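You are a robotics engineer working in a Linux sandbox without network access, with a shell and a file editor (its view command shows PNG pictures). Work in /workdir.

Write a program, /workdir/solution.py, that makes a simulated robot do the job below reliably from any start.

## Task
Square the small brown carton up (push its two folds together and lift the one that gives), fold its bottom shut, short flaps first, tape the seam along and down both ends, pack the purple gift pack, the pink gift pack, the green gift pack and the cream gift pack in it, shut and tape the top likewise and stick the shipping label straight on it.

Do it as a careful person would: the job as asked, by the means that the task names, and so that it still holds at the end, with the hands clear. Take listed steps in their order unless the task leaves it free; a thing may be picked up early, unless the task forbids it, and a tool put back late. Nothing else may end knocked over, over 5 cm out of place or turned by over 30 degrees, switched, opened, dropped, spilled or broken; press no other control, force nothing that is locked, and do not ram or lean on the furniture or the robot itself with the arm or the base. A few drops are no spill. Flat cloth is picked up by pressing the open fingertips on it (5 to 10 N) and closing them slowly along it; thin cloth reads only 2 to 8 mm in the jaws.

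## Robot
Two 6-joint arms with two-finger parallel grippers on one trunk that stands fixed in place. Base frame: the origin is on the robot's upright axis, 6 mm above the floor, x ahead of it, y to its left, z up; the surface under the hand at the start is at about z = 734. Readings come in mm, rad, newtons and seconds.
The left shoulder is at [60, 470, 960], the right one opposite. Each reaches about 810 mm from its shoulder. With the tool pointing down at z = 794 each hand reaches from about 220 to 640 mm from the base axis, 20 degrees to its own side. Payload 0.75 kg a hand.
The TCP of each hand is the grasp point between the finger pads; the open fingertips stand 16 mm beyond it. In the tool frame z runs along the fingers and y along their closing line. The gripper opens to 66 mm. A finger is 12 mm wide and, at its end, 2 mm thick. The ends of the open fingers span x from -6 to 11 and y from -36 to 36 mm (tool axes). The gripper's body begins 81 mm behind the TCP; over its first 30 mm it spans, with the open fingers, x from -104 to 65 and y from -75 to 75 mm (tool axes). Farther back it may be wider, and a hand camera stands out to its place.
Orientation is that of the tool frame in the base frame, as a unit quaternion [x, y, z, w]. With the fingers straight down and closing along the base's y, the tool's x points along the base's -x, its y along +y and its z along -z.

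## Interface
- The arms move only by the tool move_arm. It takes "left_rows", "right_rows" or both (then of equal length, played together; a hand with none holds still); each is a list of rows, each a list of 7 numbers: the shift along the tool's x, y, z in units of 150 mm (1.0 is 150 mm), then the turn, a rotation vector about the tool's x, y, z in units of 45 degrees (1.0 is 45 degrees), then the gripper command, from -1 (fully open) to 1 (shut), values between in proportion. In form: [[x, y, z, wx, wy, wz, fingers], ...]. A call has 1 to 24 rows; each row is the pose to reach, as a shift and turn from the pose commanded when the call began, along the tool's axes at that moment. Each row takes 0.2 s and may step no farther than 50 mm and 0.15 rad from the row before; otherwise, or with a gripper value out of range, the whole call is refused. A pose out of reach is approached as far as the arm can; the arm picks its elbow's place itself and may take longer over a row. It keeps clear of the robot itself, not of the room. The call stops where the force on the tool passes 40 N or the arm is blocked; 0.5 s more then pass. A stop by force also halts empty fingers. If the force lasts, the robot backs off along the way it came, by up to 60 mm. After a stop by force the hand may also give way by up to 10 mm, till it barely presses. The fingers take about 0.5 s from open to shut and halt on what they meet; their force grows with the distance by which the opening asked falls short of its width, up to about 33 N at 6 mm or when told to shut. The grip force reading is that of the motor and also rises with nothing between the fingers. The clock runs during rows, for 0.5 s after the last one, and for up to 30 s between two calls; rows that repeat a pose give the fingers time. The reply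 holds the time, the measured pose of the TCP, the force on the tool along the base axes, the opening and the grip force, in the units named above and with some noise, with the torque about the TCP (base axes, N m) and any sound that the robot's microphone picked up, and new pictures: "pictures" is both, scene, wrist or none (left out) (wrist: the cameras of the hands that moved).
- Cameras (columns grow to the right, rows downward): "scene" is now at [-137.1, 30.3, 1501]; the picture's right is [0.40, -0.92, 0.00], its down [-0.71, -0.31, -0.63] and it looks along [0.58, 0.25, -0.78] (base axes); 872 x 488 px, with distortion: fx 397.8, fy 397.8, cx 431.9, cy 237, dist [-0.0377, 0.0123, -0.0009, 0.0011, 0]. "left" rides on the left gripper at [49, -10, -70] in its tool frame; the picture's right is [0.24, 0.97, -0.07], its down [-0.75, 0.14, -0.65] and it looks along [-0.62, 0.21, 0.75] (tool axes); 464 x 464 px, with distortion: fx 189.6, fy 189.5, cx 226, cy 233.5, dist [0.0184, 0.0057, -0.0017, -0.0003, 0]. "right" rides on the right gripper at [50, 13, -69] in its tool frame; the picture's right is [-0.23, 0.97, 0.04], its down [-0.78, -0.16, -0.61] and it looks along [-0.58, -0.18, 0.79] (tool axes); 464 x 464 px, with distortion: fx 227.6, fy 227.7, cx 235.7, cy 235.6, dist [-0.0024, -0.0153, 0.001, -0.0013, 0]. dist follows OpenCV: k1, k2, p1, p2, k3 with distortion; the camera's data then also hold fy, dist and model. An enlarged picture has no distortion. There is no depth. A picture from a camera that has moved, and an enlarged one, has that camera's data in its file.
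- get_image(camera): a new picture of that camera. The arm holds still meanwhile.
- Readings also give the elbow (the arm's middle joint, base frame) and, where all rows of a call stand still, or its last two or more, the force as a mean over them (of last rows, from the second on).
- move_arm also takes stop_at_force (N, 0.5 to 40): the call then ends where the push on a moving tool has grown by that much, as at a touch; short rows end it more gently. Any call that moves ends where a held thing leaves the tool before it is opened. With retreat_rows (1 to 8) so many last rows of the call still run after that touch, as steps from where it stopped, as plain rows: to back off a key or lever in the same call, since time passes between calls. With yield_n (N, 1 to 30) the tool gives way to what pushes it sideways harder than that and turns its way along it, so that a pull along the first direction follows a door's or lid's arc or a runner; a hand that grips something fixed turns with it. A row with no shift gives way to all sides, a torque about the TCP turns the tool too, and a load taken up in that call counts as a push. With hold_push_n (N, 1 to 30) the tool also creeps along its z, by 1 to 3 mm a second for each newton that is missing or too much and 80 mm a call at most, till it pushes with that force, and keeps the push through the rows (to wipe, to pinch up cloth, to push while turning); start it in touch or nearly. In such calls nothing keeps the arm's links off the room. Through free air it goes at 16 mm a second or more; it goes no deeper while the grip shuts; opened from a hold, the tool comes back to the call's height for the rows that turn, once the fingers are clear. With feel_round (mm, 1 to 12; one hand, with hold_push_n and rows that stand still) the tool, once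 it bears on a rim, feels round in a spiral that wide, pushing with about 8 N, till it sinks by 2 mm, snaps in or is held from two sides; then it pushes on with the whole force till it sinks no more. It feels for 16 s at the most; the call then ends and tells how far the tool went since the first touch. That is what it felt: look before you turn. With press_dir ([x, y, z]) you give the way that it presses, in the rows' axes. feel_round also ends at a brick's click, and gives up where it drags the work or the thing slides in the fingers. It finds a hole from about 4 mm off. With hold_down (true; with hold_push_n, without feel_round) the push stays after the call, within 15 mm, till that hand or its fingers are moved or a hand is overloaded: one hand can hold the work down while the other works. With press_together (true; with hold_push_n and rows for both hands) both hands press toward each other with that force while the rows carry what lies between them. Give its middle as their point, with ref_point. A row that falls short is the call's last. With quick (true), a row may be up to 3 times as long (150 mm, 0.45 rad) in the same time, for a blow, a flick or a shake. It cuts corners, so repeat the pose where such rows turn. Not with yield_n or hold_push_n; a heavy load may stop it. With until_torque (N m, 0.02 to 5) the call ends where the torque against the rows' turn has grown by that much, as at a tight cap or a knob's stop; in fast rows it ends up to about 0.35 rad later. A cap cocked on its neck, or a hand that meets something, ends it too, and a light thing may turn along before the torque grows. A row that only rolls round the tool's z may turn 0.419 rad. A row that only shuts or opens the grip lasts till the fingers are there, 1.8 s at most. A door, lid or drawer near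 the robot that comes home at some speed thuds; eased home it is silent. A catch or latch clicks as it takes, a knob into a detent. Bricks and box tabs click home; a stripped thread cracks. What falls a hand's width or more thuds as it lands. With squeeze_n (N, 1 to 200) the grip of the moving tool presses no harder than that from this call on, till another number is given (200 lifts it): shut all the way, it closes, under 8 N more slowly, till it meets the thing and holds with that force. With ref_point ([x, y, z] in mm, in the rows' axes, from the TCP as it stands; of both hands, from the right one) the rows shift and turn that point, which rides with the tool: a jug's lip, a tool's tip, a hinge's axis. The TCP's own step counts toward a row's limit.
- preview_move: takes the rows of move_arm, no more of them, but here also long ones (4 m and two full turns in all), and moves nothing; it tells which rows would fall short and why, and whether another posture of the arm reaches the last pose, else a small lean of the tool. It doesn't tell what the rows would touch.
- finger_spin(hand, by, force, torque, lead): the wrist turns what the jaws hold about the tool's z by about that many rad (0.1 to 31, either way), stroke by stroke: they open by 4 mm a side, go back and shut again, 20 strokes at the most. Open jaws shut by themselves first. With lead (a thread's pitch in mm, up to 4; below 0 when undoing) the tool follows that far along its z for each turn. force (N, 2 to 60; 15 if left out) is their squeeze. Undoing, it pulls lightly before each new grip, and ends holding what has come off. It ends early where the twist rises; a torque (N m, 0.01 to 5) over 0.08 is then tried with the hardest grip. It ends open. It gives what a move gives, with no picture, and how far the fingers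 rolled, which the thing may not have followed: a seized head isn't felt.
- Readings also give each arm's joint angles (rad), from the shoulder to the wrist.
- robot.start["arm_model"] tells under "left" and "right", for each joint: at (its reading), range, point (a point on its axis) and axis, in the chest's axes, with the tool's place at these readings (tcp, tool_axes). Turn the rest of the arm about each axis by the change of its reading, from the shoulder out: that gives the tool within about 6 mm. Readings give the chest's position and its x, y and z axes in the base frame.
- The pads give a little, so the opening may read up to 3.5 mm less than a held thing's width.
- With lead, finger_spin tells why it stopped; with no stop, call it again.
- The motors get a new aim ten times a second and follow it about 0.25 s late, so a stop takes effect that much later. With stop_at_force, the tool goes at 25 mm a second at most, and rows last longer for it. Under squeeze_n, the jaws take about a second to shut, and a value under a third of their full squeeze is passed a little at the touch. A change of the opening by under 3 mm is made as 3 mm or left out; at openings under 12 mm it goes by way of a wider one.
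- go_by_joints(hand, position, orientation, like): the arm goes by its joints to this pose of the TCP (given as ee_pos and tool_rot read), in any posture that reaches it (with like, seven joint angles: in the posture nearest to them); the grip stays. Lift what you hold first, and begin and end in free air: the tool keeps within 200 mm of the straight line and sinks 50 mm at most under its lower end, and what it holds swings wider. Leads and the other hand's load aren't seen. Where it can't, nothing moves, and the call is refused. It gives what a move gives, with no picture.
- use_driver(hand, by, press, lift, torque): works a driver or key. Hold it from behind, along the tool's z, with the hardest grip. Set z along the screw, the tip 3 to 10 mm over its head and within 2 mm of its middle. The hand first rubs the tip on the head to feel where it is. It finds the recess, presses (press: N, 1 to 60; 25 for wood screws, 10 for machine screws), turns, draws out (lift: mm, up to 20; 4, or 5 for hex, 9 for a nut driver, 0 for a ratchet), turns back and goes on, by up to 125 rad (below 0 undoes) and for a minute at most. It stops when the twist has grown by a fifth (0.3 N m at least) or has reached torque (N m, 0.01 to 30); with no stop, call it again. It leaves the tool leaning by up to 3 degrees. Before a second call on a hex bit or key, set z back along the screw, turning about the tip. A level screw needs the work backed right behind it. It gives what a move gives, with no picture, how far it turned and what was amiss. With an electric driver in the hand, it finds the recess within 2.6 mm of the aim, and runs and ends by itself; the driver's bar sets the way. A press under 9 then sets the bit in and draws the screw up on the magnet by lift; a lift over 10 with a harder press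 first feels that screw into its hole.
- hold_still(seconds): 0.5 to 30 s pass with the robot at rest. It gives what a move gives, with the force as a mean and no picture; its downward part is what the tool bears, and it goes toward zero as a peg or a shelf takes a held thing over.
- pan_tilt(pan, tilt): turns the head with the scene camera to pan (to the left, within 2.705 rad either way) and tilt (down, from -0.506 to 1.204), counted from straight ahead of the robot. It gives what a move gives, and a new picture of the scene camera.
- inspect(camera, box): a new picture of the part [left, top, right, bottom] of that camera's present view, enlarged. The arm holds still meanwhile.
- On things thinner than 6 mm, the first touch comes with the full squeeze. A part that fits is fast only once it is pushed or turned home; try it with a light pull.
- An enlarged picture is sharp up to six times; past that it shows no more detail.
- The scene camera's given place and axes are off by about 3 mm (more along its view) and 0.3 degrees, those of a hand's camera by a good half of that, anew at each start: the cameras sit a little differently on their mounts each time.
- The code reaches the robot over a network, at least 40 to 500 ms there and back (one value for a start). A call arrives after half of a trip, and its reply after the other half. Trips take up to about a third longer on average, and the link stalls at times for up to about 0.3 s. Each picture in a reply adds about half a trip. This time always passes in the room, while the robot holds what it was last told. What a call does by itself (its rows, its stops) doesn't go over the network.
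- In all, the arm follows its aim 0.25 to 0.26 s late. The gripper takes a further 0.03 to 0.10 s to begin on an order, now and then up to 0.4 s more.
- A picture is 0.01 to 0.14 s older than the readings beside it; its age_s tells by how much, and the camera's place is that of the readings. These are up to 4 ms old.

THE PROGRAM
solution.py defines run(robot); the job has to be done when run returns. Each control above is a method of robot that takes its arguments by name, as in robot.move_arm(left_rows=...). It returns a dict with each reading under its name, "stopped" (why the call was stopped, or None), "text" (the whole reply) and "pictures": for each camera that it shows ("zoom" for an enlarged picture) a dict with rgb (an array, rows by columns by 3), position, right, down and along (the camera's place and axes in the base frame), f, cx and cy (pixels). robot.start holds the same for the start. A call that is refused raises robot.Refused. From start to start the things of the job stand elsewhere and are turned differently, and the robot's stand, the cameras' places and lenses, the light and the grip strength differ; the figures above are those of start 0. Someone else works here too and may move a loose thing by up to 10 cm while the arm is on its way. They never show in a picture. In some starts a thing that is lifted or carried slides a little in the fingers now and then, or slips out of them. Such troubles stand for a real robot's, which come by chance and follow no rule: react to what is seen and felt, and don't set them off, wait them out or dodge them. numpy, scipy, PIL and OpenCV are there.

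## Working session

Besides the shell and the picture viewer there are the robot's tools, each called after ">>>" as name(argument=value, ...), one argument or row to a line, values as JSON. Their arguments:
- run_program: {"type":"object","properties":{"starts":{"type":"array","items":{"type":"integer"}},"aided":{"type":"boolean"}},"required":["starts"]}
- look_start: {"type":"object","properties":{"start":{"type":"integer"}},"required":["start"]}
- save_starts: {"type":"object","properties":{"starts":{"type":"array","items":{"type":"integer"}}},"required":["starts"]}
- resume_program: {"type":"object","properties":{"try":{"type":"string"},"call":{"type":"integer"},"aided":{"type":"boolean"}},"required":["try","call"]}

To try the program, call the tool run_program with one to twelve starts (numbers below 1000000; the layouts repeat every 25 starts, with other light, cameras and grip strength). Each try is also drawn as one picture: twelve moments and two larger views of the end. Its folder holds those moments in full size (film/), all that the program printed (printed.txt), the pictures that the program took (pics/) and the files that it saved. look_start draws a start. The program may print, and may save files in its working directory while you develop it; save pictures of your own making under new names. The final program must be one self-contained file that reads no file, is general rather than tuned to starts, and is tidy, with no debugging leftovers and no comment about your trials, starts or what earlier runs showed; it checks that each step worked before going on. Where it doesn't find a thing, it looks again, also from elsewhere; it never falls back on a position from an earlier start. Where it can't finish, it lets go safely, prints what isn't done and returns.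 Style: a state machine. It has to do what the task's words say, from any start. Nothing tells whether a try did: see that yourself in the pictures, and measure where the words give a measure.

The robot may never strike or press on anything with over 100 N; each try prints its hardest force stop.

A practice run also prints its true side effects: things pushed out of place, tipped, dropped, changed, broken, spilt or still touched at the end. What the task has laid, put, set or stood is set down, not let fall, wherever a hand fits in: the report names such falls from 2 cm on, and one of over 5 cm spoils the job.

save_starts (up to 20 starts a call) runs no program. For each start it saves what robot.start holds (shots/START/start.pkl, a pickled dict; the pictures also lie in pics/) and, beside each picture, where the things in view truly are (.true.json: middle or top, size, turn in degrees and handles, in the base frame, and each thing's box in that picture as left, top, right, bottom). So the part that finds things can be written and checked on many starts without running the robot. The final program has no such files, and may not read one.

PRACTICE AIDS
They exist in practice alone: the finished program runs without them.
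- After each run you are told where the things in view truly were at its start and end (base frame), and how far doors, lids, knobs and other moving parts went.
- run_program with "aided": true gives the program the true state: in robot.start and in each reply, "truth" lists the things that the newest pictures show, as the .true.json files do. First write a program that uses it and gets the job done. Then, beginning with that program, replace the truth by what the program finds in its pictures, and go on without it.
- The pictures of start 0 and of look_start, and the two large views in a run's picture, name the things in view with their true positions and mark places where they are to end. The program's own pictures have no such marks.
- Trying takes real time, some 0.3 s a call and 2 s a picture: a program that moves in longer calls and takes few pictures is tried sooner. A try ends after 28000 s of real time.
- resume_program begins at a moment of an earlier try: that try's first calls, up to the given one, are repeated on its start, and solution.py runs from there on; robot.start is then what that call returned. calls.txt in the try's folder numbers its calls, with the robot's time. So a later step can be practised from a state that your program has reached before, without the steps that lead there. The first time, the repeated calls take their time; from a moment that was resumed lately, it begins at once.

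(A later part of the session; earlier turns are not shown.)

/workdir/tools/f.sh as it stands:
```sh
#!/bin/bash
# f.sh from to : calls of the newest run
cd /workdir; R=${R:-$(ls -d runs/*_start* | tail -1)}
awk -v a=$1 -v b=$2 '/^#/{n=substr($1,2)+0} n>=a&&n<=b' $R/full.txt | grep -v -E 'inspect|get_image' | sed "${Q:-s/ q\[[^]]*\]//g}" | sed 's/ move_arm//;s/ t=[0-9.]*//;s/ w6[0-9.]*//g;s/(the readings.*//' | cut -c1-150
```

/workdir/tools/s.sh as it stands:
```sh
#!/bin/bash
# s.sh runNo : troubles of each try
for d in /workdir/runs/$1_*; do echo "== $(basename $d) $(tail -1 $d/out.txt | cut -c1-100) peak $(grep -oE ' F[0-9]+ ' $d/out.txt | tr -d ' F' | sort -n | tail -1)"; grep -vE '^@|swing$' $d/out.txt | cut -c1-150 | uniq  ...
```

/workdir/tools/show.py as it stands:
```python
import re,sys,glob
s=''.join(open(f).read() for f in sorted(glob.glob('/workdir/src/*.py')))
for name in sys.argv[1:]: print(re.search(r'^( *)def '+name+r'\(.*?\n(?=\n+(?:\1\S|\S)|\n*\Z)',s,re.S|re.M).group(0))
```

>>> run_program(
  starts=[100,101,102,103,104,105,106,107,108,109,110,111],
)

```text
start 100: the program ran to its end; ended at 1017 s after 504 calls; force stops 0; side effects: none; picture: runs/141_start100/film.png
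truly, at the start (base frame, mm): small brown carton middle [398.0, 157.0, 735.0], turned -92.0 degrees; purple gift pack middle [483.0, 373.0, 751.0], turned -100.0 degrees; small brown carton inside top [354.0, 159.0, 822.0], turned -92.0 degrees; pink gift pack middle [607.0, 362.0, 751.0], turned -56.0 degrees; green gift pack middle [389.0, 376.0, 751.0], turned 70.0 degrees; cream gift pack middle [292.0, 419.0, 751.0], turned 89.0 degrees; shipping label middle [625.0, -158.0, 809.0], turned -92.0 degrees; small brown carton back bottom flap middle [297.0, -9.0, 745.0], turned to 0.0 degrees (shut 90.0, open 0.0); small brown carton back wall middle [391.0, -13.0, 745.0], turned to 178.0 degrees (shut 90.0, open 0.0); small brown carton front bottom flap middle [305.0, 161.0, 735.0], turned to 0.0 degrees (shut 90.0, open 0.0); small brown carton left bottom flap middle [310.0, 196.0, 742.0], turned to 0.0 degrees (shut 90.0, open 0.0); small brown carton back top flap middle [485.0, -17.0, 745.0], turned to 0.0 degrees (shut 90.0, open 0.0); small brown carton left wall middle [400.0, 192.0, 742.0], turned to 2.0 degrees (shut 90.0, open 0.0); small brown carton front top flap middle [492.0, 153.0, 735.0], turned to 0.0 degrees (shut 90.0, open 0.0); small brown carton left top flap middle [490.0, 188.0, 742.0], turned to 0.0 degrees (shut 90.0, open 0.0); red tape gun middle [396.0, -294.0, 763.0], turned 60.0 degrees
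truly, at the end (base frame, mm): small brown carton middle [393.0, 3.0, 786.0], turned -175.0 degrees; purple gift pack middle [325.0, 92.0, 758.0], turned -84.0 degrees; pink gift pack middle [387.0, 87.0, 754.0], turned -85.0 degrees; green gift pack middle [316.0, 82.0, 792.0], turned 96.0 degrees; cream gift pack middle [378.0, 91.0, 788.0], turned 95.0 degrees; shipping label middle [383.0, 54.0, 839.0], turned -85.0 degrees; red tape gun middle [397.0, -292.0, 763.0], turned 60.0 degrees; white liner pad middle [466.0, -612.0, 748.0], turned -86.0 degrees; small brown carton back wall middle [377.0, 176.0, 786.0], turned to 90.2 degrees (shut 90.0, open 0.0); small brown carton back top flap middle [381.0, 133.0, 837.0], turned to 90.2 degrees (shut 90.0, open 0.0)
truly, parts that move: small brown carton back bottom flap turns from 90 (shut) to 0 (open) degrees: 0 at the start, -0.3 to 90.3 on the way, 90 at the end; small brown carton back wall turns from 90 (shut) to 0 (open) degrees: 178 at the start, 46.4 to 178 on the way, 90.2 at the end; small brown carton front bottom flap turns from 90 (shut) to 0 (open) degrees: 0 at the start, -0.2 to 90.4 on the way, 90 at the end; small brown carton left bottom flap turns from 90 (shut) to 0 (open) degrees: 0 at the start, -0.7 to 162.2 on the way, 89.7 at the end; small brown carton back top flap turns from 90 (shut) to 0 (open) degrees: 0 at the start, -32.2 to 90.2 on the way, 90.2 at the end; small brown carton left wall turns from 90 (shut) to 0 (open) degrees: 2 at the start, 2 to 133.6 on the way, 89.8 at the end; small brown carton front top flap turns from 90 (shut) to 0 (open) degrees: 0 at the start, -32.3 to 90.3 on the way, 90.2 at the end; small brown carton left top flap turns from 90 (shut) to 0 (open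) degrees: 0 at the start, 0 to 160.4 on the way, 89.9 at the end

start 101: the program ran to its end; ended at 1040 s after 507 calls; force stops 0; side effects: none; picture: runs/141_start101/film.png
truly, at the start (base frame, mm): small brown carton middle [378.0, 60.0, 737.0], turned -99.0 degrees; purple gift pack middle [364.0, 347.0, 752.0], turned -127.0 degrees; small brown carton inside top [334.0, 67.0, 824.0], turned -99.0 degrees; pink gift pack middle [479.0, 327.0, 752.0], turned -82.0 degrees; green gift pack middle [597.0, 325.0, 752.0], turned -115.0 degrees; cream gift pack middle [710.0, 328.0, 752.0], turned -96.0 degrees; shipping label middle [672.0, -264.0, 811.0], turned -93.0 degrees; small brown carton back wall middle [352.0, -108.0, 747.0], turned to 178.0 degrees (shut 90.0, open 0.0); small brown carton back bottom flap middle [260.0, -94.0, 747.0], turned to 0.0 degrees (shut 90.0, open 0.0); small brown carton back top flap middle [445.0, -122.0, 747.0], turned to 0.0 degrees (shut 90.0, open 0.0); small brown carton left wall middle [383.0, 95.0, 744.0], turned to 2.0 degrees (shut 90.0, open 0.0); small brown carton front bottom flap middle [285.0, 74.0, 737.0], turned to 0.0 degrees (shut 90.0, open 0.0); small brown carton front top flap middle [471.0, 46.0, 737.0], turned to 0.0 degrees (shut 90.0, open 0.0); small brown carton left bottom flap middle [294.0, 108.0, 744.0], turned to 0.0 degrees (shut 90.0, open 0.0); small brown carton left top flap middle [472.0, 81.0, 744.0], turned to 0.0 degrees (shut 90.0, open 0.0); red tape gun middle [443.0, -437.0, 765.0], turned 4.0 degrees
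truly, at the end (base frame, mm): small brown carton middle [394.0, -1.0, 788.0], turned -177.0 degrees; purple gift pack middle [329.0, 83.0, 759.0], turned -87.0 degrees; pink gift pack middle [392.0, 86.0, 755.0], turned -88.0 degrees; green gift pack middle [319.0, 91.0, 791.0], turned -87.0 degrees; cream gift pack middle [382.0, 99.0, 788.0], turned -88.0 degrees; shipping label middle [388.0, 46.0, 841.0], turned -87.0 degrees; red tape gun middle [448.0, -441.0, 765.0], turned 3.0 degrees; small brown carton back wall middle [385.0, 173.0, 788.0], turned to 90.0 degrees (shut 90.0, open 0.0); small brown carton back top flap middle [387.0, 130.0, 839.0], turned to 89.7 degrees (shut 90.0, open 0.0)
truly, parts that move: small brown carton back wall turns from 90 (shut) to 0 (open) degrees: 178 at the start, 45.1 to 178 on the way, 90 at the end; small brown carton back bottom flap turns from 90 (shut) to 0 (open) degrees: 0 at the start, 0 to 90 on the way, 90 at the end; small brown carton back top flap turns from 90 (shut) to 0 (open) degrees: 0 at the start, -44.8 to 89.7 on the way, 89.7 at the end; small brown carton left wall turns from 90 (shut) to 0 (open) degrees: 2 at the start, 2 to 134.9 on the way, 90 at the end; small brown carton front bottom flap turns from 90 (shut) to 0 (open) degrees: 0 at the start, 0 to 90.4 on the way, 90 at the end; small brown carton front top flap turns from 90 (shut) to 0 (open) degrees: 0 at the start, -44.8 to 90.3 on the way, 90.1 at the end; small brown carton left bottom flap turns from 90 (shut) to 0 (open) degrees: 0 at the start, -1.7 to 163.7 on the way, 89.8 at the end; small brown carton left top flap turns from 90 (shut) to 0 (open) degrees: 0 at the start, 0 to 159.7 on the way, 89.9 at the end

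start 102: the program ran to its end; ended at 1110 s after 526 calls; force stops 0; side effects: none; picture: runs/141_start102/film.png
truly, at the start (base frame, mm): small brown carton middle [434.0, 166.0, 733.0], turned -103.0 degrees; purple gift pack middle [564.0, 496.0, 749.0], turned -74.0 degrees; small brown carton inside top [391.0, 176.0, 819.0], turned -103.0 degrees; pink gift pack middle [241.0, 331.0, 749.0], turned 102.0 degrees; green gift pack middle [319.0, 455.0, 749.0], turned 98.0 degrees; cream gift pack middle [480.0, 399.0, 749.0], turned 46.0 degrees; shipping label middle [634.0, -121.0, 806.0], turned -81.0 degrees; small brown carton back bottom flap middle [306.0, 21.0, 743.0], turned to 0.0 degrees (shut 90.0, open 0.0); small brown carton back wall middle [397.0, 0.0, 743.0], turned to 178.0 degrees (shut 90.0, open 0.0); small brown carton front bottom flap middle [343.0, 186.0, 733.0], turned to 0.0 degrees (shut 90.0, open 0.0); small brown carton left bottom flap middle [354.0, 220.0, 740.0], turned to 0.0 degrees (shut 90.0, open 0.0); small brown carton back top flap middle [489.0, -20.0, 743.0], turned to 0.0 degrees (shut 90.0, open 0.0); small brown carton left wall middle [442.0, 200.0, 740.0], turned to 2.0 degrees (shut 90.0, open 0.0); small brown carton front top flap middle [526.0, 145.0, 733.0], turned to 0.0 degrees (shut 90.0, open 0.0); small brown carton left top flap middle [530.0, 181.0, 740.0], turned to 0.0 degrees (shut 90.0, open 0.0); red tape gun middle [402.0, -305.0, 760.0], turned 57.0 degrees
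truly, at the end (base frame, mm): small brown carton middle [394.0, -4.0, 783.0], turned -176.0 degrees; purple gift pack middle [324.0, 83.0, 756.0], turned -86.0 degrees; pink gift pack middle [390.0, 99.0, 752.0], turned 94.0 degrees; green gift pack middle [315.0, 77.0, 791.0], turned 95.0 degrees; cream gift pack middle [382.0, 84.0, 787.0], turned 93.0 degrees; shipping label middle [387.0, 43.0, 836.0], turned -87.0 degrees; red tape gun middle [402.0, -303.0, 760.0], turned 57.0 degrees; white liner pad middle [500.0, -565.0, 744.0], turned -82.0 degrees; small brown carton back wall middle [379.0, 169.0, 783.0], turned to 90.7 degrees (shut 90.0, open 0.0); small brown carton back top flap middle [382.0, 126.0, 834.0], turned to 89.9 degrees (shut 90.0, open 0.0)
truly, parts that move: small brown carton back bottom flap turns from 90 (shut) to 0 (open) degrees: 0 at the start, 0 to 90.1 on the way, 90 at the end; small brown carton back wall turns from 90 (shut) to 0 (open) degrees: 178 at the start, 45 to 178 on the way, 90.7 at the end; small brown carton front bottom flap turns from 90 (shut) to 0 (open) degrees: 0 at the start, -0.6 to 90.4 on the way, 90 at the end; small brown carton left bottom flap turns from 90 (shut) to 0 (open) degrees: 0 at the start, 0 to 164.2 on the way, 89.8 at the end; small brown carton back top flap turns from 90 (shut) to 0 (open) degrees: 0 at the start, -36.4 to 89.9 on the way, 89.9 at the end; small brown carton left wall turns from 90 (shut) to 0 (open) degrees: 2 at the start, 2 to 135 on the way, 89.3 at the end; small brown carton front top flap turns from 90 (shut) to 0 (open) degrees: 0 at the start, -36.9 to 90.3 on the way, 90.1 at the end; small brown carton left top flap turns from 90 (shut) to 0 (open) degrees: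 0 at the start, 0 to 160.5 on the way, 89.9 at the end

start 103: the program ran to its end; ended at 1044 s after 506 calls; force stops 0; side effects: none; picture: runs/141_start103/film.png
truly, at the start (base frame, mm): small brown carton middle [440.0, 53.0, 743.0], turned -102.0 degrees; purple gift pack middle [334.0, 389.0, 758.0], turned -87.0 degrees; small brown carton inside top [396.0, 62.0, 830.0], turned -102.0 degrees; pink gift pack middle [662.0, 220.0, 758.0], turned -79.0 degrees; green gift pack middle [549.0, 341.0, 758.0], turned -75.0 degrees; cream gift pack middle [423.0, 346.0, 758.0], turned -83.0 degrees; shipping label middle [712.0, -182.0, 817.0], turned -95.0 degrees; small brown carton back bottom flap middle [314.0, -94.0, 753.0], turned to 0.0 degrees (shut 90.0, open 0.0); small brown carton front bottom flap middle [348.0, 72.0, 743.0], turned to 0.0 degrees (shut 90.0, open 0.0); small brown carton left bottom flap middle [359.0, 106.0, 750.0], turned to 0.0 degrees (shut 90.0, open 0.0); small brown carton back wall middle [405.0, -113.0, 753.0], turned to 178.0 degrees (shut 90.0, open 0.0); small brown carton left wall middle [447.0, 88.0, 750.0], turned to 2.0 degrees (shut 90.0, open 0.0); small brown carton back top flap middle [497.0, -132.0, 753.0], turned to 0.0 degrees (shut 90.0, open 0.0); small brown carton front top flap middle [532.0, 34.0, 743.0], turned to 0.0 degrees (shut 90.0, open 0.0); small brown carton left top flap middle [535.0, 69.0, 750.0], turned to 0.0 degrees (shut 90.0, open 0.0); gold ribbon reel middle [712.0, 483.0, 752.0], turned -89.0 degrees
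truly, at the end (base frame, mm): small brown carton middle [393.0, 0.0, 794.0], turned -175.0 degrees; purple gift pack middle [326.0, 80.0, 765.0], turned -85.0 degrees; green gift pack middle [314.0, 78.0, 798.0], turned -84.0 degrees; cream gift pack middle [382.0, 85.0, 794.0], turned -86.0 degrees; shipping label middle [387.0, 49.0, 847.0], turned -86.0 degrees; red tape gun middle [489.0, -338.0, 770.0], turned 17.0 degrees; small brown carton back wall middle [376.0, 173.0, 794.0], turned to 90.7 degrees (shut 90.0, open 0.0); small brown carton back top flap middle [380.0, 130.0, 845.0], turned to 89.7 degrees (shut 90.0, open 0.0)
truly, parts that move: small brown carton back bottom flap turns from 90 (shut) to 0 (open) degrees: 0 at the start, -1 to 90 on the way, 90 at the end; small brown carton front bottom flap turns from 90 (shut) to 0 (open) degrees: 0 at the start, -1.4 to 90.4 on the way, 90 at the end; small brown carton left bottom flap turns from 90 (shut) to 0 (open) degrees: 0 at the start, -2.8 to 163 on the way, 89.7 at the end; small brown carton back wall turns from 90 (shut) to 0 (open) degrees: 178 at the start, 47.2 to 178 on the way, 90.7 at the end; small brown carton left wall turns from 90 (shut) to 0 (open) degrees: 2 at the start, 2 to 132.8 on the way, 89.3 at the end; small brown carton back top flap turns from 90 (shut) to 0 (open) degrees: 0 at the start, -44 to 89.8 on the way, 89.7 at the end; small brown carton front top flap turns from 90 (shut) to 0 (open) degrees: 0 at the start, -44.2 to 90.3 on the way, 90.1 at the end; small brown carton left top flap turns from 90 (shut) to 0 (open) degrees: 0 at the start, 0 to 160.7 on the way, 89.9 at the end

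start 104: the program ran to its end; ended at 1291 s after 540 calls; force stops 0; side effects: none; picture: runs/141_start104/film.png
truly, at the start (base frame, mm): small brown carton middle [349.0, 58.0, 746.0], turned -74.0 degrees; purple gift pack middle [294.0, 342.0, 760.0], turned -81.0 degrees; small brown carton inside top [306.0, 46.0, 833.0], turned -74.0 degrees; pink gift pack middle [384.0, 307.0, 760.0], turned -93.0 degrees; green gift pack middle [514.0, 172.0, 760.0], turned -79.0 degrees; cream gift pack middle [592.0, 332.0, 760.0], turned -57.0 degrees; shipping label middle [596.0, -272.0, 819.0], turned -73.0 degrees; small brown carton back wall middle [396.0, -105.0, 756.0], turned to 178.0 degrees (shut 90.0, open 0.0); small brown carton back bottom flap middle [306.0, -131.0, 756.0], turned to 0.0 degrees (shut 90.0, open 0.0); small brown carton back top flap middle [486.0, -79.0, 756.0], turned to 0.0 degrees (shut 90.0, open 0.0); small brown carton front bottom flap middle [259.0, 32.0, 746.0], turned to 0.0 degrees (shut 90.0, open 0.0); small brown carton left wall middle [339.0, 92.0, 753.0], turned to 2.0 degrees (shut 90.0, open 0.0); small brown carton left bottom flap middle [253.0, 67.0, 753.0], turned to 0.0 degrees (shut 90.0, open 0.0); small brown carton front top flap middle [439.0, 84.0, 746.0], turned to 0.0 degrees (shut 90.0, open 0.0); small brown carton left top flap middle [426.0, 117.0, 753.0], turned to 0.0 degrees (shut 90.0, open 0.0); gold ribbon reel middle [671.0, 396.0, 755.0], turned -109.0 degrees
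truly, at the end (base frame, mm): small brown carton middle [397.0, -8.0, 796.0], turned -176.0 degrees; purple gift pack middle [328.0, 74.0, 768.0], turned -86.0 degrees; small brown carton inside top [390.0, 79.0, 752.0], turned -176.0 degrees; pink gift pack middle [385.0, 95.0, 764.0], turned -86.0 degrees; green gift pack middle [316.0, 82.0, 800.0], turned -85.0 degrees; cream gift pack middle [379.0, 81.0, 797.0], turned -86.0 degrees; shipping label middle [387.0, 41.0, 849.0], turned -86.0 degrees; red tape gun middle [361.0, -351.0, 773.0], turned 60.0 degrees; white liner pad middle [400.0, -710.0, 758.0], turned -90.0 degrees; small brown carton back wall middle [384.0, 166.0, 796.0], turned to 89.9 degrees (shut 90.0, open 0.0); small brown carton back top flap middle [387.0, 123.0, 847.0], turned to 89.8 degrees (shut 90.0, open 0.0)
truly, parts that move: small brown carton back wall turns from 90 (shut) to 0 (open) degrees: 178 at the start, 45 to 178 on the way, 89.9 at the end; small brown carton back bottom flap turns from 90 (shut) to 0 (open) degrees: 0 at the start, 0 to 90.3 on the way, 90 at the end; small brown carton back top flap turns from 90 (shut) to 0 (open) degrees: 0 at the start, -32.2 to 89.8 on the way, 89.8 at the end; small brown carton front bottom flap turns from 90 (shut) to 0 (open) degrees: 0 at the start, 0 to 90.5 on the way, 90 at the end; small brown carton left wall turns from 90 (shut) to 0 (open) degrees: 2 at the start, 2 to 135 on the way, 90.1 at the end; small brown carton left bottom flap turns from 90 (shut) to 0 (open) degrees: 0 at the start, -0.4 to 164.8 on the way, 91.7 at the end; small brown carton front top flap turns from 90 (shut) to 0 (open) degrees: 0 at the start, -33.5 to 90.3 on the way, 90.1 at the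 end; small brown carton left top flap turns from 90 (shut) to 0 (open) degrees: 0 at the start, 0 to 156.7 on the way, 89.8 at the end

start 105: the program ran to its end; ended at 1123 s after 510 calls; force stops 0; side effects: none; picture: runs/141_start105/film.png
truly, at the start (base frame, mm): purple gift pack middle [474.0, 351.0, 762.0], turned 89.0 degrees; small brown carton inside top [412.0, 99.0, 833.0], turned -97.0 degrees; pink gift pack middle [366.0, 351.0, 762.0], turned 92.0 degrees; green gift pack middle [558.0, 314.0, 762.0], turned -84.0 degrees; cream gift pack middle [667.0, 352.0, 762.0], turned -129.0 degrees; shipping label middle [675.0, -242.0, 820.0], turned -112.0 degrees; small brown carton back bottom flap middle [344.0, -65.0, 756.0], turned to 0.0 degrees (shut 90.0, open 0.0); small brown carton back wall middle [437.0, -75.0, 756.0], turned to 178.0 degrees (shut 90.0, open 0.0); small brown carton front bottom flap middle [363.0, 104.0, 746.0], turned to 0.0 degrees (shut 90.0, open 0.0); small brown carton left bottom flap middle [371.0, 139.0, 753.0], turned to 0.0 degrees (shut 90.0, open 0.0); small brown carton left wall middle [460.0, 128.0, 753.0], turned to 2.0 degrees (shut 90.0, open 0.0); small brown carton back top flap middle [530.0, -86.0, 756.0], turned to 0.0 degrees (shut 90.0, open 0.0); small brown carton left top flap middle [550.0, 118.0, 753.0], turned to 0.0 degrees (shut 90.0, open 0.0); small brown carton front top flap middle [550.0, 83.0, 746.0], turned to 0.0 degrees (shut 90.0, open 0.0)
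truly, at the end (base frame, mm): small brown carton middle [388.0, -9.0, 797.0], turned -176.0 degrees; purple gift pack middle [320.0, 75.0, 769.0], turned 94.0 degrees; pink gift pack middle [384.0, 81.0, 766.0], turned 95.0 degrees; green gift pack middle [310.0, 72.0, 805.0], turned -85.0 degrees; cream gift pack middle [378.0, 67.0, 801.0], turned -87.0 degrees; shipping label middle [383.0, 40.0, 850.0], turned -86.0 degrees; red tape gun middle [463.0, -433.0, 774.0], turned -9.0 degrees; small brown carton back wall middle [374.0, 164.0, 797.0], turned to 90.6 degrees (shut 90.0, open 0.0); small brown carton back top flap middle [377.0, 121.0, 848.0], turned to 90.1 degrees (shut 90.0, open 0.0); white liner pad middle [479.0, -692.0, 758.0], turned -90.0 degrees
truly, parts that move: small brown carton back bottom flap turns from 90 (shut) to 0 (open) degrees: 0 at the start, 0 to 90.4 on the way, 90 at the end; small brown carton back wall turns from 90 (shut) to 0 (open) degrees: 178 at the start, 46.2 to 178 on the way, 90.6 at the end; small brown carton front bottom flap turns from 90 (shut) to 0 (open) degrees: 0 at the start, 0 to 90.5 on the way, 90 at the end; small brown carton left bottom flap turns from 90 (shut) to 0 (open) degrees: 0 at the start, -1.2 to 163.5 on the way, 90.3 at the end; small brown carton left wall turns from 90 (shut) to 0 (open) degrees: 2 at the start, 2 to 133.8 on the way, 89.4 at the end; small brown carton back top flap turns from 90 (shut) to 0 (open) degrees: 0 at the start, -44 to 90.2 on the way, 90.1 at the end; small brown carton left top flap turns from 90 (shut) to 0 (open) degrees: 0 at the start, 0 to 159.9 on the way, 89.9 at the end; small brown carton front top flap turns from 90 (shut) to 0 (open) degrees: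 0 at the start, -44.3 to 90.3 on the way, 90.1 at the end

start 106: the program ran to its end; ended at 1091 s after 535 calls; force stops 0; side effects: none; picture: runs/141_start106/film.png
truly, at the start (base frame, mm): small brown carton middle [354.0, 75.0, 749.0], turned -92.0 degrees; purple gift pack middle [530.0, 365.0, 766.0], turned -71.0 degrees; small brown carton inside top [309.0, 76.0, 836.0], turned -92.0 degrees; pink gift pack middle [256.0, 331.0, 766.0], turned -67.0 degrees; green gift pack middle [412.0, 406.0, 766.0], turned 58.0 degrees; cream gift pack middle [561.0, 96.0, 766.0], turned -92.0 degrees; shipping label middle [582.0, -240.0, 822.0], turned -92.0 degrees; small brown carton back wall middle [347.0, -95.0, 759.0], turned to 178.0 degrees (shut 90.0, open 0.0); small brown carton back top flap middle [441.0, -99.0, 759.0], turned to 0.0 degrees (shut 90.0, open 0.0); small brown carton back bottom flap middle [253.0, -92.0, 759.0], turned to 0.0 degrees (shut 90.0, open 0.0); small brown carton left wall middle [355.0, 110.0, 756.0], turned to 2.0 degrees (shut 90.0, open 0.0); small brown carton front top flap middle [448.0, 71.0, 749.0], turned to 0.0 degrees (shut 90.0, open 0.0); small brown carton front bottom flap middle [260.0, 78.0, 749.0], turned to 0.0 degrees (shut 90.0, open 0.0); small brown carton left top flap middle [445.0, 106.0, 756.0], turned to 0.0 degrees (shut 90.0, open 0.0); small brown carton left bottom flap middle [265.0, 113.0, 756.0], turned to 0.0 degrees (shut 90.0, open 0.0); pink ribbon reel middle [658.0, 350.0, 758.0], turned -77.0 degrees
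truly, at the end (base frame, mm): small brown carton middle [389.0, -4.0, 800.0], turned -175.0 degrees; purple gift pack middle [321.0, 77.0, 773.0], turned -85.0 degrees; small brown carton inside top [381.0, 82.0, 755.0], turned -175.0 degrees; green gift pack middle [312.0, 72.0, 811.0], turned 95.0 degrees; cream gift pack middle [377.0, 81.0, 807.0], turned -87.0 degrees; shipping label middle [383.0, 42.0, 852.0], turned -86.0 degrees; red tape gun middle [373.0, -385.0, 776.0], turned 67.0 degrees; small brown carton back wall middle [374.0, 169.0, 800.0], turned to 90.0 degrees (shut 90.0, open 0.0); small brown carton back top flap middle [378.0, 126.0, 850.0], turned to 89.7 degrees (shut 90.0, open 0.0); white liner pad middle [424.0, -694.0, 760.0], turned -86.0 degrees
truly, parts that move: small brown carton back wall turns from 90 (shut) to 0 (open) degrees: 178 at the start, 46.6 to 178 on the way, 90 at the end; small brown carton back top flap turns from 90 (shut) to 0 (open) degrees: 0 at the start, -48.4 to 89.8 on the way, 89.7 at the end; small brown carton back bottom flap turns from 90 (shut) to 0 (open) degrees: 0 at the start, 0 to 90 on the way, 90 at the end; small brown carton left wall turns from 90 (shut) to 0 (open) degrees: 2 at the start, 2 to 133.4 on the way, 90 at the end; small brown carton front top flap turns from 90 (shut) to 0 (open) degrees: 0 at the start, -48.2 to 90.3 on the way, 90.1 at the end; small brown carton front bottom flap turns from 90 (shut) to 0 (open) degrees: 0 at the start, 0 to 90.4 on the way, 90 at the end; small brown carton left top flap turns from 90 (shut) to 0 (open) degrees: 0 at the start, 0 to 159.8 on the way, 89.8 at the end; small brown carton left bottom flap turns from 90 (shut) to 0 (open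) degrees: 0 at the start, -1.6 to 162.8 on the way, 89.7 at the end

start 107: the program ran to its end; ended at 1113 s after 551 calls; force stops 0; side effects: none; picture: runs/141_start107/film.png
truly, at the start (base frame, mm): small brown carton middle [364.0, 169.0, 742.0], turned -86.0 degrees; purple gift pack middle [247.0, 386.0, 759.0], turned -74.0 degrees; small brown carton inside top [319.0, 166.0, 829.0], turned -86.0 degrees; pink gift pack middle [539.0, 482.0, 759.0], turned 85.0 degrees; green gift pack middle [561.0, 296.0, 759.0], turned -101.0 degrees; cream gift pack middle [409.0, 392.0, 759.0], turned -30.0 degrees; shipping label middle [624.0, -118.0, 816.0], turned -86.0 degrees; small brown carton back bottom flap middle [282.0, -6.0, 752.0], turned to 0.0 degrees (shut 90.0, open 0.0); small brown carton back wall middle [375.0, 0.0, 752.0], turned to 178.0 degrees (shut 90.0, open 0.0); small brown carton back top flap middle [469.0, 6.0, 752.0], turned to 0.0 degrees (shut 90.0, open 0.0); small brown carton front bottom flap middle [270.0, 163.0, 742.0], turned to 0.0 degrees (shut 90.0, open 0.0); small brown carton left bottom flap middle [272.0, 198.0, 749.0], turned to 0.0 degrees (shut 90.0, open 0.0); small brown carton left wall middle [361.0, 205.0, 749.0], turned to 2.0 degrees (shut 90.0, open 0.0); small brown carton front top flap middle [457.0, 176.0, 742.0], turned to 0.0 degrees (shut 90.0, open 0.0); small brown carton left top flap middle [451.0, 211.0, 749.0], turned to 0.0 degrees (shut 90.0, open 0.0); red tape gun middle [421.0, -283.0, 769.0], turned 30.0 degrees
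truly, at the end (base frame, mm): small brown carton middle [396.0, -1.0, 793.0], turned -174.0 degrees; purple gift pack middle [324.0, 77.0, 766.0], turned -83.0 degrees; pink gift pack middle [384.0, 97.0, 762.0], turned 92.0 degrees; green gift pack middle [316.0, 87.0, 802.0], turned -86.0 degrees; cream gift pack middle [379.0, 86.0, 799.0], turned -84.0 degrees; shipping label middle [386.0, 51.0, 846.0], turned -84.0 degrees; red tape gun middle [425.0, -283.0, 769.0], turned 29.0 degrees; white liner pad middle [516.0, -587.0, 753.0], turned -80.0 degrees; small brown carton back wall middle [378.0, 172.0, 793.0], turned to 90.0 degrees (shut 90.0, open 0.0); small brown carton back top flap middle [382.0, 129.0, 843.0], turned to 90.0 degrees (shut 90.0, open 0.0)
truly, parts that move: small brown carton back bottom flap turns from 90 (shut) to 0 (open) degrees: 0 at the start, 0 to 90.3 on the way, 90 at the end; small brown carton back wall turns from 90 (shut) to 0 (open) degrees: 178 at the start, 46.4 to 178 on the way, 90 at the end; small brown carton back top flap turns from 90 (shut) to 0 (open) degrees: 0 at the start, -49.2 to 90.1 on the way, 90 at the end; small brown carton front bottom flap turns from 90 (shut) to 0 (open) degrees: 0 at the start, 0 to 90.4 on the way, 90 at the end; small brown carton left bottom flap turns from 90 (shut) to 0 (open) degrees: 0 at the start, -1 to 164.2 on the way, 89.7 at the end; small brown carton left wall turns from 90 (shut) to 0 (open) degrees: 2 at the start, 2 to 133.6 on the way, 90 at the end; small brown carton front top flap turns from 90 (shut) to 0 (open) degrees: 0 at the start, -48.7 to 90.3 on the way, 90.1 at the end; small brown carton left top flap turns from 90 (shut) to 0 (open) degrees: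 0 at the start, 0 to 159.7 on the way, 89.8 at the end

start 108: the program ran to its end; ended at 1096 s after 547 calls; force stops 0; side effects: none; picture: runs/141_start108/film.png
truly, at the start (base frame, mm): small brown carton middle [396.0, 60.0, 732.0], turned -76.0 degrees; purple gift pack middle [262.0, 321.0, 748.0], turned -103.0 degrees; small brown carton inside top [353.0, 49.0, 819.0], turned -76.0 degrees; pink gift pack middle [352.0, 308.0, 748.0], turned -78.0 degrees; green gift pack middle [598.0, 334.0, 748.0], turned -50.0 degrees; cream gift pack middle [468.0, 358.0, 748.0], turned -102.0 degrees; shipping label middle [670.0, -206.0, 806.0], turned -91.0 degrees; small brown carton front bottom flap middle [305.0, 38.0, 732.0], turned to 0.0 degrees (shut 90.0, open 0.0); small brown carton left bottom flap middle [300.0, 73.0, 739.0], turned to 0.0 degrees (shut 90.0, open 0.0); small brown carton back bottom flap middle [345.0, -127.0, 742.0], turned to 0.0 degrees (shut 90.0, open 0.0); small brown carton left wall middle [388.0, 94.0, 739.0], turned to 2.0 degrees (shut 90.0, open 0.0); small brown carton back wall middle [437.0, -105.0, 742.0], turned to 178.0 degrees (shut 90.0, open 0.0); small brown carton left top flap middle [475.0, 116.0, 739.0], turned to 0.0 degrees (shut 90.0, open 0.0); small brown carton front top flap middle [487.0, 82.0, 732.0], turned to 0.0 degrees (shut 90.0, open 0.0); small brown carton back top flap middle [528.0, -83.0, 742.0], turned to 0.0 degrees (shut 90.0, open 0.0); pink ribbon reel middle [660.0, 396.0, 742.0], turned -86.0 degrees
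truly, at the end (base frame, mm): small brown carton middle [388.0, 0.0, 783.0], turned -175.0 degrees; purple gift pack middle [321.0, 79.0, 755.0], turned -83.0 degrees; pink gift pack middle [383.0, 89.0, 751.0], turned -86.0 degrees; green gift pack middle [307.0, 90.0, 790.0], turned -85.0 degrees; cream gift pack middle [374.0, 88.0, 786.0], turned -85.0 degrees; shipping label middle [379.0, 46.0, 835.0], turned -86.0 degrees; red tape gun middle [494.0, -388.0, 759.0], turned 6.0 degrees; small brown carton back wall middle [373.0, 173.0, 783.0], turned to 90.0 degrees (shut 90.0, open 0.0); small brown carton back top flap middle [377.0, 130.0, 833.0], turned to 90.2 degrees (shut 90.0, open 0.0)
truly, parts that move: small brown carton front bottom flap turns from 90 (shut) to 0 (open) degrees: 0 at the start, 0 to 90.4 on the way, 90 at the end; small brown carton left bottom flap turns from 90 (shut) to 0 (open) degrees: 0 at the start, -1.9 to 161.3 on the way, 89.7 at the end; small brown carton back bottom flap turns from 90 (shut) to 0 (open) degrees: 0 at the start, -0.4 to 90.3 on the way, 90 at the end; small brown carton left wall turns from 90 (shut) to 0 (open) degrees: 2 at the start, 2 to 133.5 on the way, 90 at the end; small brown carton back wall turns from 90 (shut) to 0 (open) degrees: 178 at the start, 46.5 to 178 on the way, 90 at the end; small brown carton left top flap turns from 90 (shut) to 0 (open) degrees: 0 at the start, 0 to 160.1 on the way, 89.9 at the end; small brown carton front top flap turns from 90 (shut) to 0 (open) degrees: 0 at the start, -48.9 to 90.3 on the way, 90.2 at the end; small brown carton back top flap turns from 90 (shut) to 0 (open) degrees: 0 at the start, -48.7 to 90.3 on the way, 90.2 at the end

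start 109: the program ran to its end; ended at 1204 s after 555 calls; force stops 0; side effects: none; picture: runs/141_start109/film.png
truly, at the start (base frame, mm): small brown carton middle [338.0, 129.0, 751.0], turned -91.0 degrees; purple gift pack middle [581.0, 420.0, 769.0], turned -73.0 degrees; small brown carton inside top [294.0, 130.0, 838.0], turned -91.0 degrees; pink gift pack middle [377.0, 424.0, 769.0], turned -78.0 degrees; green gift pack middle [467.0, 422.0, 769.0], turned -95.0 degrees; cream gift pack middle [271.0, 407.0, 769.0], turned 70.0 degrees; shipping label middle [648.0, -127.0, 825.0], turned -83.0 degrees; small brown carton back bottom flap middle [241.0, -39.0, 761.0], turned to 0.0 degrees (shut 90.0, open 0.0); small brown carton back wall middle [335.0, -41.0, 761.0], turned to 178.0 degrees (shut 90.0, open 0.0); small brown carton front bottom flap middle [244.0, 131.0, 751.0], turned to 0.0 degrees (shut 90.0, open 0.0); small brown carton left bottom flap middle [249.0, 166.0, 758.0], turned to 0.0 degrees (shut 90.0, open 0.0); small brown carton left wall middle [339.0, 164.0, 758.0], turned to 2.0 degrees (shut 90.0, open 0.0); small brown carton back top flap middle [429.0, -43.0, 761.0], turned to 0.0 degrees (shut 90.0, open 0.0); small brown carton front top flap middle [432.0, 127.0, 751.0], turned to 0.0 degrees (shut 90.0, open 0.0); small brown carton left top flap middle [429.0, 162.0, 758.0], turned to 0.0 degrees (shut 90.0, open 0.0); pink ribbon reel middle [668.0, 466.0, 761.0], turned -130.0 degrees
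truly, at the end (base frame, mm): small brown carton middle [395.0, -6.0, 802.0], turned -176.0 degrees; purple gift pack middle [329.0, 76.0, 776.0], turned -86.0 degrees; green gift pack middle [320.0, 73.0, 813.0], turned -86.0 degrees; cream gift pack middle [384.0, 80.0, 810.0], turned 94.0 degrees; shipping label middle [390.0, 45.0, 855.0], turned -87.0 degrees; red tape gun middle [440.0, -341.0, 779.0], turned 9.0 degrees; small brown carton back wall middle [382.0, 167.0, 802.0], turned to 90.3 degrees (shut 90.0, open 0.0); small brown carton back top flap middle [385.0, 124.0, 853.0], turned to 90.2 degrees (shut 90.0, open 0.0); white liner pad middle [528.0, -599.0, 763.0], turned -82.0 degrees
truly, parts that move: small brown carton back bottom flap turns from 90 (shut) to 0 (open) degrees: 0 at the start, 0 to 90.3 on the way, 90 at the end; small brown carton back wall turns from 90 (shut) to 0 (open) degrees: 178 at the start, 46.4 to 178 on the way, 90.3 at the end; small brown carton front bottom flap turns from 90 (shut) to 0 (open) degrees: 0 at the start, 0 to 90.4 on the way, 90 at the end; small brown carton left bottom flap turns from 90 (shut) to 0 (open) degrees: 0 at the start, -2.4 to 163.5 on the way, 90.5 at the end; small brown carton left wall turns from 90 (shut) to 0 (open) degrees: 2 at the start, 2 to 133.6 on the way, 89.7 at the end; small brown carton back top flap turns from 90 (shut) to 0 (open) degrees: 0 at the start, -47.3 to 90.3 on the way, 90.2 at the end; small brown carton front top flap turns from 90 (shut) to 0 (open) degrees: 0 at the start, -48.5 to 90.3 on the way, 90.1 at the end; small brown carton left top flap turns from 90 (shut) to 0 (open) degrees: 0 at the start, 0 to 159.2 on the way, 89.9 at the end

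start 110: the program ran to its end; ended at 546 s after 283 calls; force stops 0; side effects: order carton left top is still touched; picture: runs/141_start110/film.png
truly, at the start (base frame, mm): small brown carton middle [459.0, 102.0, 746.0], turned -90.0 degrees; purple gift pack middle [666.0, 204.0, 762.0], turned -91.0 degrees; small brown carton inside top [415.0, 101.0, 833.0], turned -90.0 degrees; pink gift pack middle [570.0, 388.0, 762.0], turned -126.0 degrees; green gift pack middle [426.0, 408.0, 762.0], turned -95.0 degrees; cream gift pack middle [287.0, 374.0, 762.0], turned -97.0 degrees; shipping label middle [648.0, -204.0, 819.0], turned -91.0 degrees; small brown carton back bottom flap middle [367.0, -69.0, 756.0], turned to 0.0 degrees (shut 90.0, open 0.0); small brown carton front bottom flap middle [366.0, 101.0, 746.0], turned to 0.0 degrees (shut 90.0, open 0.0); small brown carton left bottom flap middle [369.0, 136.0, 753.0], turned to 0.0 degrees (shut 90.0, open 0.0); small brown carton back wall middle [461.0, -68.0, 756.0], turned to 178.0 degrees (shut 90.0, open 0.0); small brown carton left wall middle [459.0, 137.0, 753.0], turned to 2.0 degrees (shut 90.0, open 0.0); small brown carton back top flap middle [555.0, -67.0, 756.0], turned to 0.0 degrees (shut 90.0, open 0.0); small brown carton front top flap middle [553.0, 102.0, 746.0], turned to 0.0 degrees (shut 90.0, open 0.0); small brown carton left top flap middle [549.0, 137.0, 753.0], turned to 0.0 degrees (shut 90.0, open 0.0); red tape gun middle [430.0, -260.0, 773.0], turned -1.0 degrees
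truly, at the end (base frame, mm): small brown carton middle [285.0, -64.0, 881.0], turned -24.0 degrees; purple gift pack middle [666.0, 204.0, 762.0], turned -91.0 degrees; small brown carton inside top [320.0, 15.0, 925.0], turned -24.0 degrees; pink gift pack middle [570.0, 388.0, 762.0], turned -126.0 degrees; green gift pack middle [426.0, 408.0, 762.0], turned -95.0 degrees; cream gift pack middle [287.0, 374.0, 762.0], turned -97.0 degrees; shipping label middle [648.0, -204.0, 819.0], turned -91.0 degrees; red tape gun middle [432.0, -264.0, 773.0], turned -4.0 degrees; small brown carton front bottom flap middle [283.0, -67.0, 974.0], turned to -5.5 degrees (shut 90.0, open 0.0); white liner pad middle [475.0, -635.0, 758.0], turned -88.0 degrees; small brown carton back bottom flap middle [337.0, 65.0, 957.0], turned to 53.4 degrees (shut 90.0, open 0.0); small brown carton back wall middle [351.0, 97.0, 881.0], turned to 88.1 degrees (shut 90.0, open 0.0); small brown carton left bottom flap middle [247.0, 50.0, 925.0], turned to 93.1 degrees (shut 90.0, open 0.0)
truly, parts that move: small brown carton back bottom flap turns from 90 (shut) to 0 (open) degrees: 0 at the start, 0 to 90.4 on the way, 53.4 at the end; small brown carton front bottom flap turns from 90 (shut) to 0 (open) degrees: 0 at the start, -29.2 to 90.4 on the way, -5.5 at the end; small brown carton left bottom flap turns from 90 (shut) to 0 (open) degrees: 0 at the start, -0.7 to 164.8 on the way, 93.1 at the end; small brown carton back wall turns from 90 (shut) to 0 (open) degrees: 178 at the start, 46 to 178 on the way, 88.1 at the end; small brown carton left wall turns from 90 (shut) to 0 (open) degrees: 2 at the start, 2 to 134 on the way, 92.1 at the end; small brown carton back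 top flap turns from 90 (shut) to 0 (open) degrees: 0 at the start, -1.6 to 1.4 on the way, -0.4 at the end; small brown carton front top flap turns from 90 (shut) to 0 (open) degrees: 0 at the start, -0.2 to 2.8 on the way, 0.1 at the end; small brown carton left top flap turns from 90 (shut) to 0 (open) degrees: 0 at the start, 0 to 0 on the way, 0 at the end

start 111: the program ran to its end; ended at 1087 s after 532 calls; force stops 0; side effects: none; picture: runs/141_start111/film.png
truly, at the start (base frame, mm): small brown carton middle [387.0, 170.0, 746.0], turned -61.0 degrees; purple gift pack middle [467.0, 467.0, 763.0], turned 86.0 degrees; small brown carton inside top [347.0, 149.0, 833.0], turned -61.0 degrees; pink gift pack middle [399.0, 444.0, 763.0], turned -90.0 degrees; green gift pack middle [555.0, 512.0, 763.0], turned -95.0 degrees; cream gift pack middle [280.0, 416.0, 763.0], turned -89.0 degrees; shipping label middle [622.0, -161.0, 820.0], turned -95.0 degrees; small brown carton back bottom flap middle [386.0, -24.0, 756.0], turned to 0.0 degrees (shut 90.0, open 0.0); small brown carton front bottom flap middle [304.0, 125.0, 746.0], turned to 0.0 degrees (shut 90.0, open 0.0); small brown carton left bottom flap middle [291.0, 158.0, 753.0], turned to 0.0 degrees (shut 90.0, open 0.0); small brown carton back wall middle [468.0, 21.0, 756.0], turned to 178.0 degrees (shut 90.0, open 0.0); small brown carton left wall middle [370.0, 201.0, 753.0], turned to 2.0 degrees (shut 90.0, open 0.0); small brown carton left top flap middle [449.0, 244.0, 753.0], turned to 0.0 degrees (shut 90.0, open 0.0); small brown carton front top flap middle [469.0, 215.0, 746.0], turned to 0.0 degrees (shut 90.0, open 0.0); small brown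 carton back top flap middle [550.0, 66.0, 756.0], turned to 0.0 degrees (shut 90.0, open 0.0); red tape gun middle [392.0, -271.0, 774.0], turned -13.0 degrees
truly, at the end (base frame, mm): small brown carton middle [388.0, -9.0, 797.0], turned -176.0 degrees; purple gift pack middle [320.0, 73.0, 770.0], turned 94.0 degrees; pink gift pack middle [382.0, 78.0, 767.0], turned -86.0 degrees; green gift pack middle [309.0, 80.0, 807.0], turned -86.0 degrees; cream gift pack middle [375.0, 77.0, 803.0], turned -85.0 degrees; shipping label middle [384.0, 37.0, 850.0], turned -87.0 degrees; red tape gun middle [394.0, -275.0, 774.0], turned -15.0 degrees; white liner pad middle [480.0, -590.0, 757.0], turned -85.0 degrees; small brown carton back wall middle [376.0, 164.0, 797.0], turned to 90.3 degrees (shut 90.0, open 0.0); small brown carton back top flap middle [378.0, 121.0, 848.0], turned to 90.2 degrees (shut 90.0, open 0.0); grey tray blank fourth wall middle [428.0, -735.0, 753.0], turned to 24.5 degrees (shut 90.0, open 0.0)
truly, parts that move: small brown carton back bottom flap turns from 90 (shut) to 0 (open) degrees: 0 at the start, 0 to 90.3 on the way, 90 at the end; small brown carton front bottom flap turns from 90 (shut) to 0 (open) degrees: 0 at the start, -0.2 to 90.4 on the way, 90 at the end; small brown carton left bottom flap turns from 90 (shut) to 0 (open) degrees: 0 at the start, -0.7 to 163.8 on the way, 89.7 at the end; small brown carton back wall turns from 90 (shut) to 0 (open) degrees: 178 at the start, 47 to 178 on the way, 90.3 at the end; small brown carton left wall turns from 90 (shut) to 0 (open) degrees: 2 at the start, 2 to 133 on the way, 89.7 at the end; small brown carton left top flap turns from 90 (shut) to 0 (open) degrees: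 0 at the start, 0 to 160.4 on the way, 89.9 at the end; small brown carton front top flap turns from 90 (shut) to 0 (open) degrees: 0 at the start, -36.1 to 90.3 on the way, 90.2 at the end; small brown carton back top flap turns from 90 (shut) to 0 (open) degrees: 0 at the start, -36.5 to 90.3 on the way, 90.2 at the end
```

```bash
cd /workdir; tools/s.sh 141 | cut -c1-230
```

```text
== 141_start100 @504 END [] peak 37
== 141_start101 @507 END [] peak 31
== 141_start102 @526 END [] peak 37
== 141_start103 @506 END [] peak 34
== 141_start104 @540 END [] peak 29
== 141_start105 @510 END [] peak 31
== 141_start106 @535 END [] peak 27
      1 pack_gift: a thing is no longer where it was
== 141_start107 @551 END [] peak 32
      2 take_gun: the tape gun sits askew in the hand
== 141_start108 @547 END [] peak 32
      2 take_gun: the tape gun sits askew in the hand
== 141_start109 @555 END [] peak 26
      3 pack_gift: a thing is no longer where it was
== 141_start110 @283 END ['shut and tape its bottom'] peak 25
      1 take_gun: the tape gun sits askew in the hand
      1    #201 L627 !! stopped in row 8 (right hand): the held thing left the tool
      1 letting go: stopped in row 8 (right hand): the held thing left the tool
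      5 check_tape: the carton does not look as it should
== 141_start111 @532 END [] peak 34
```

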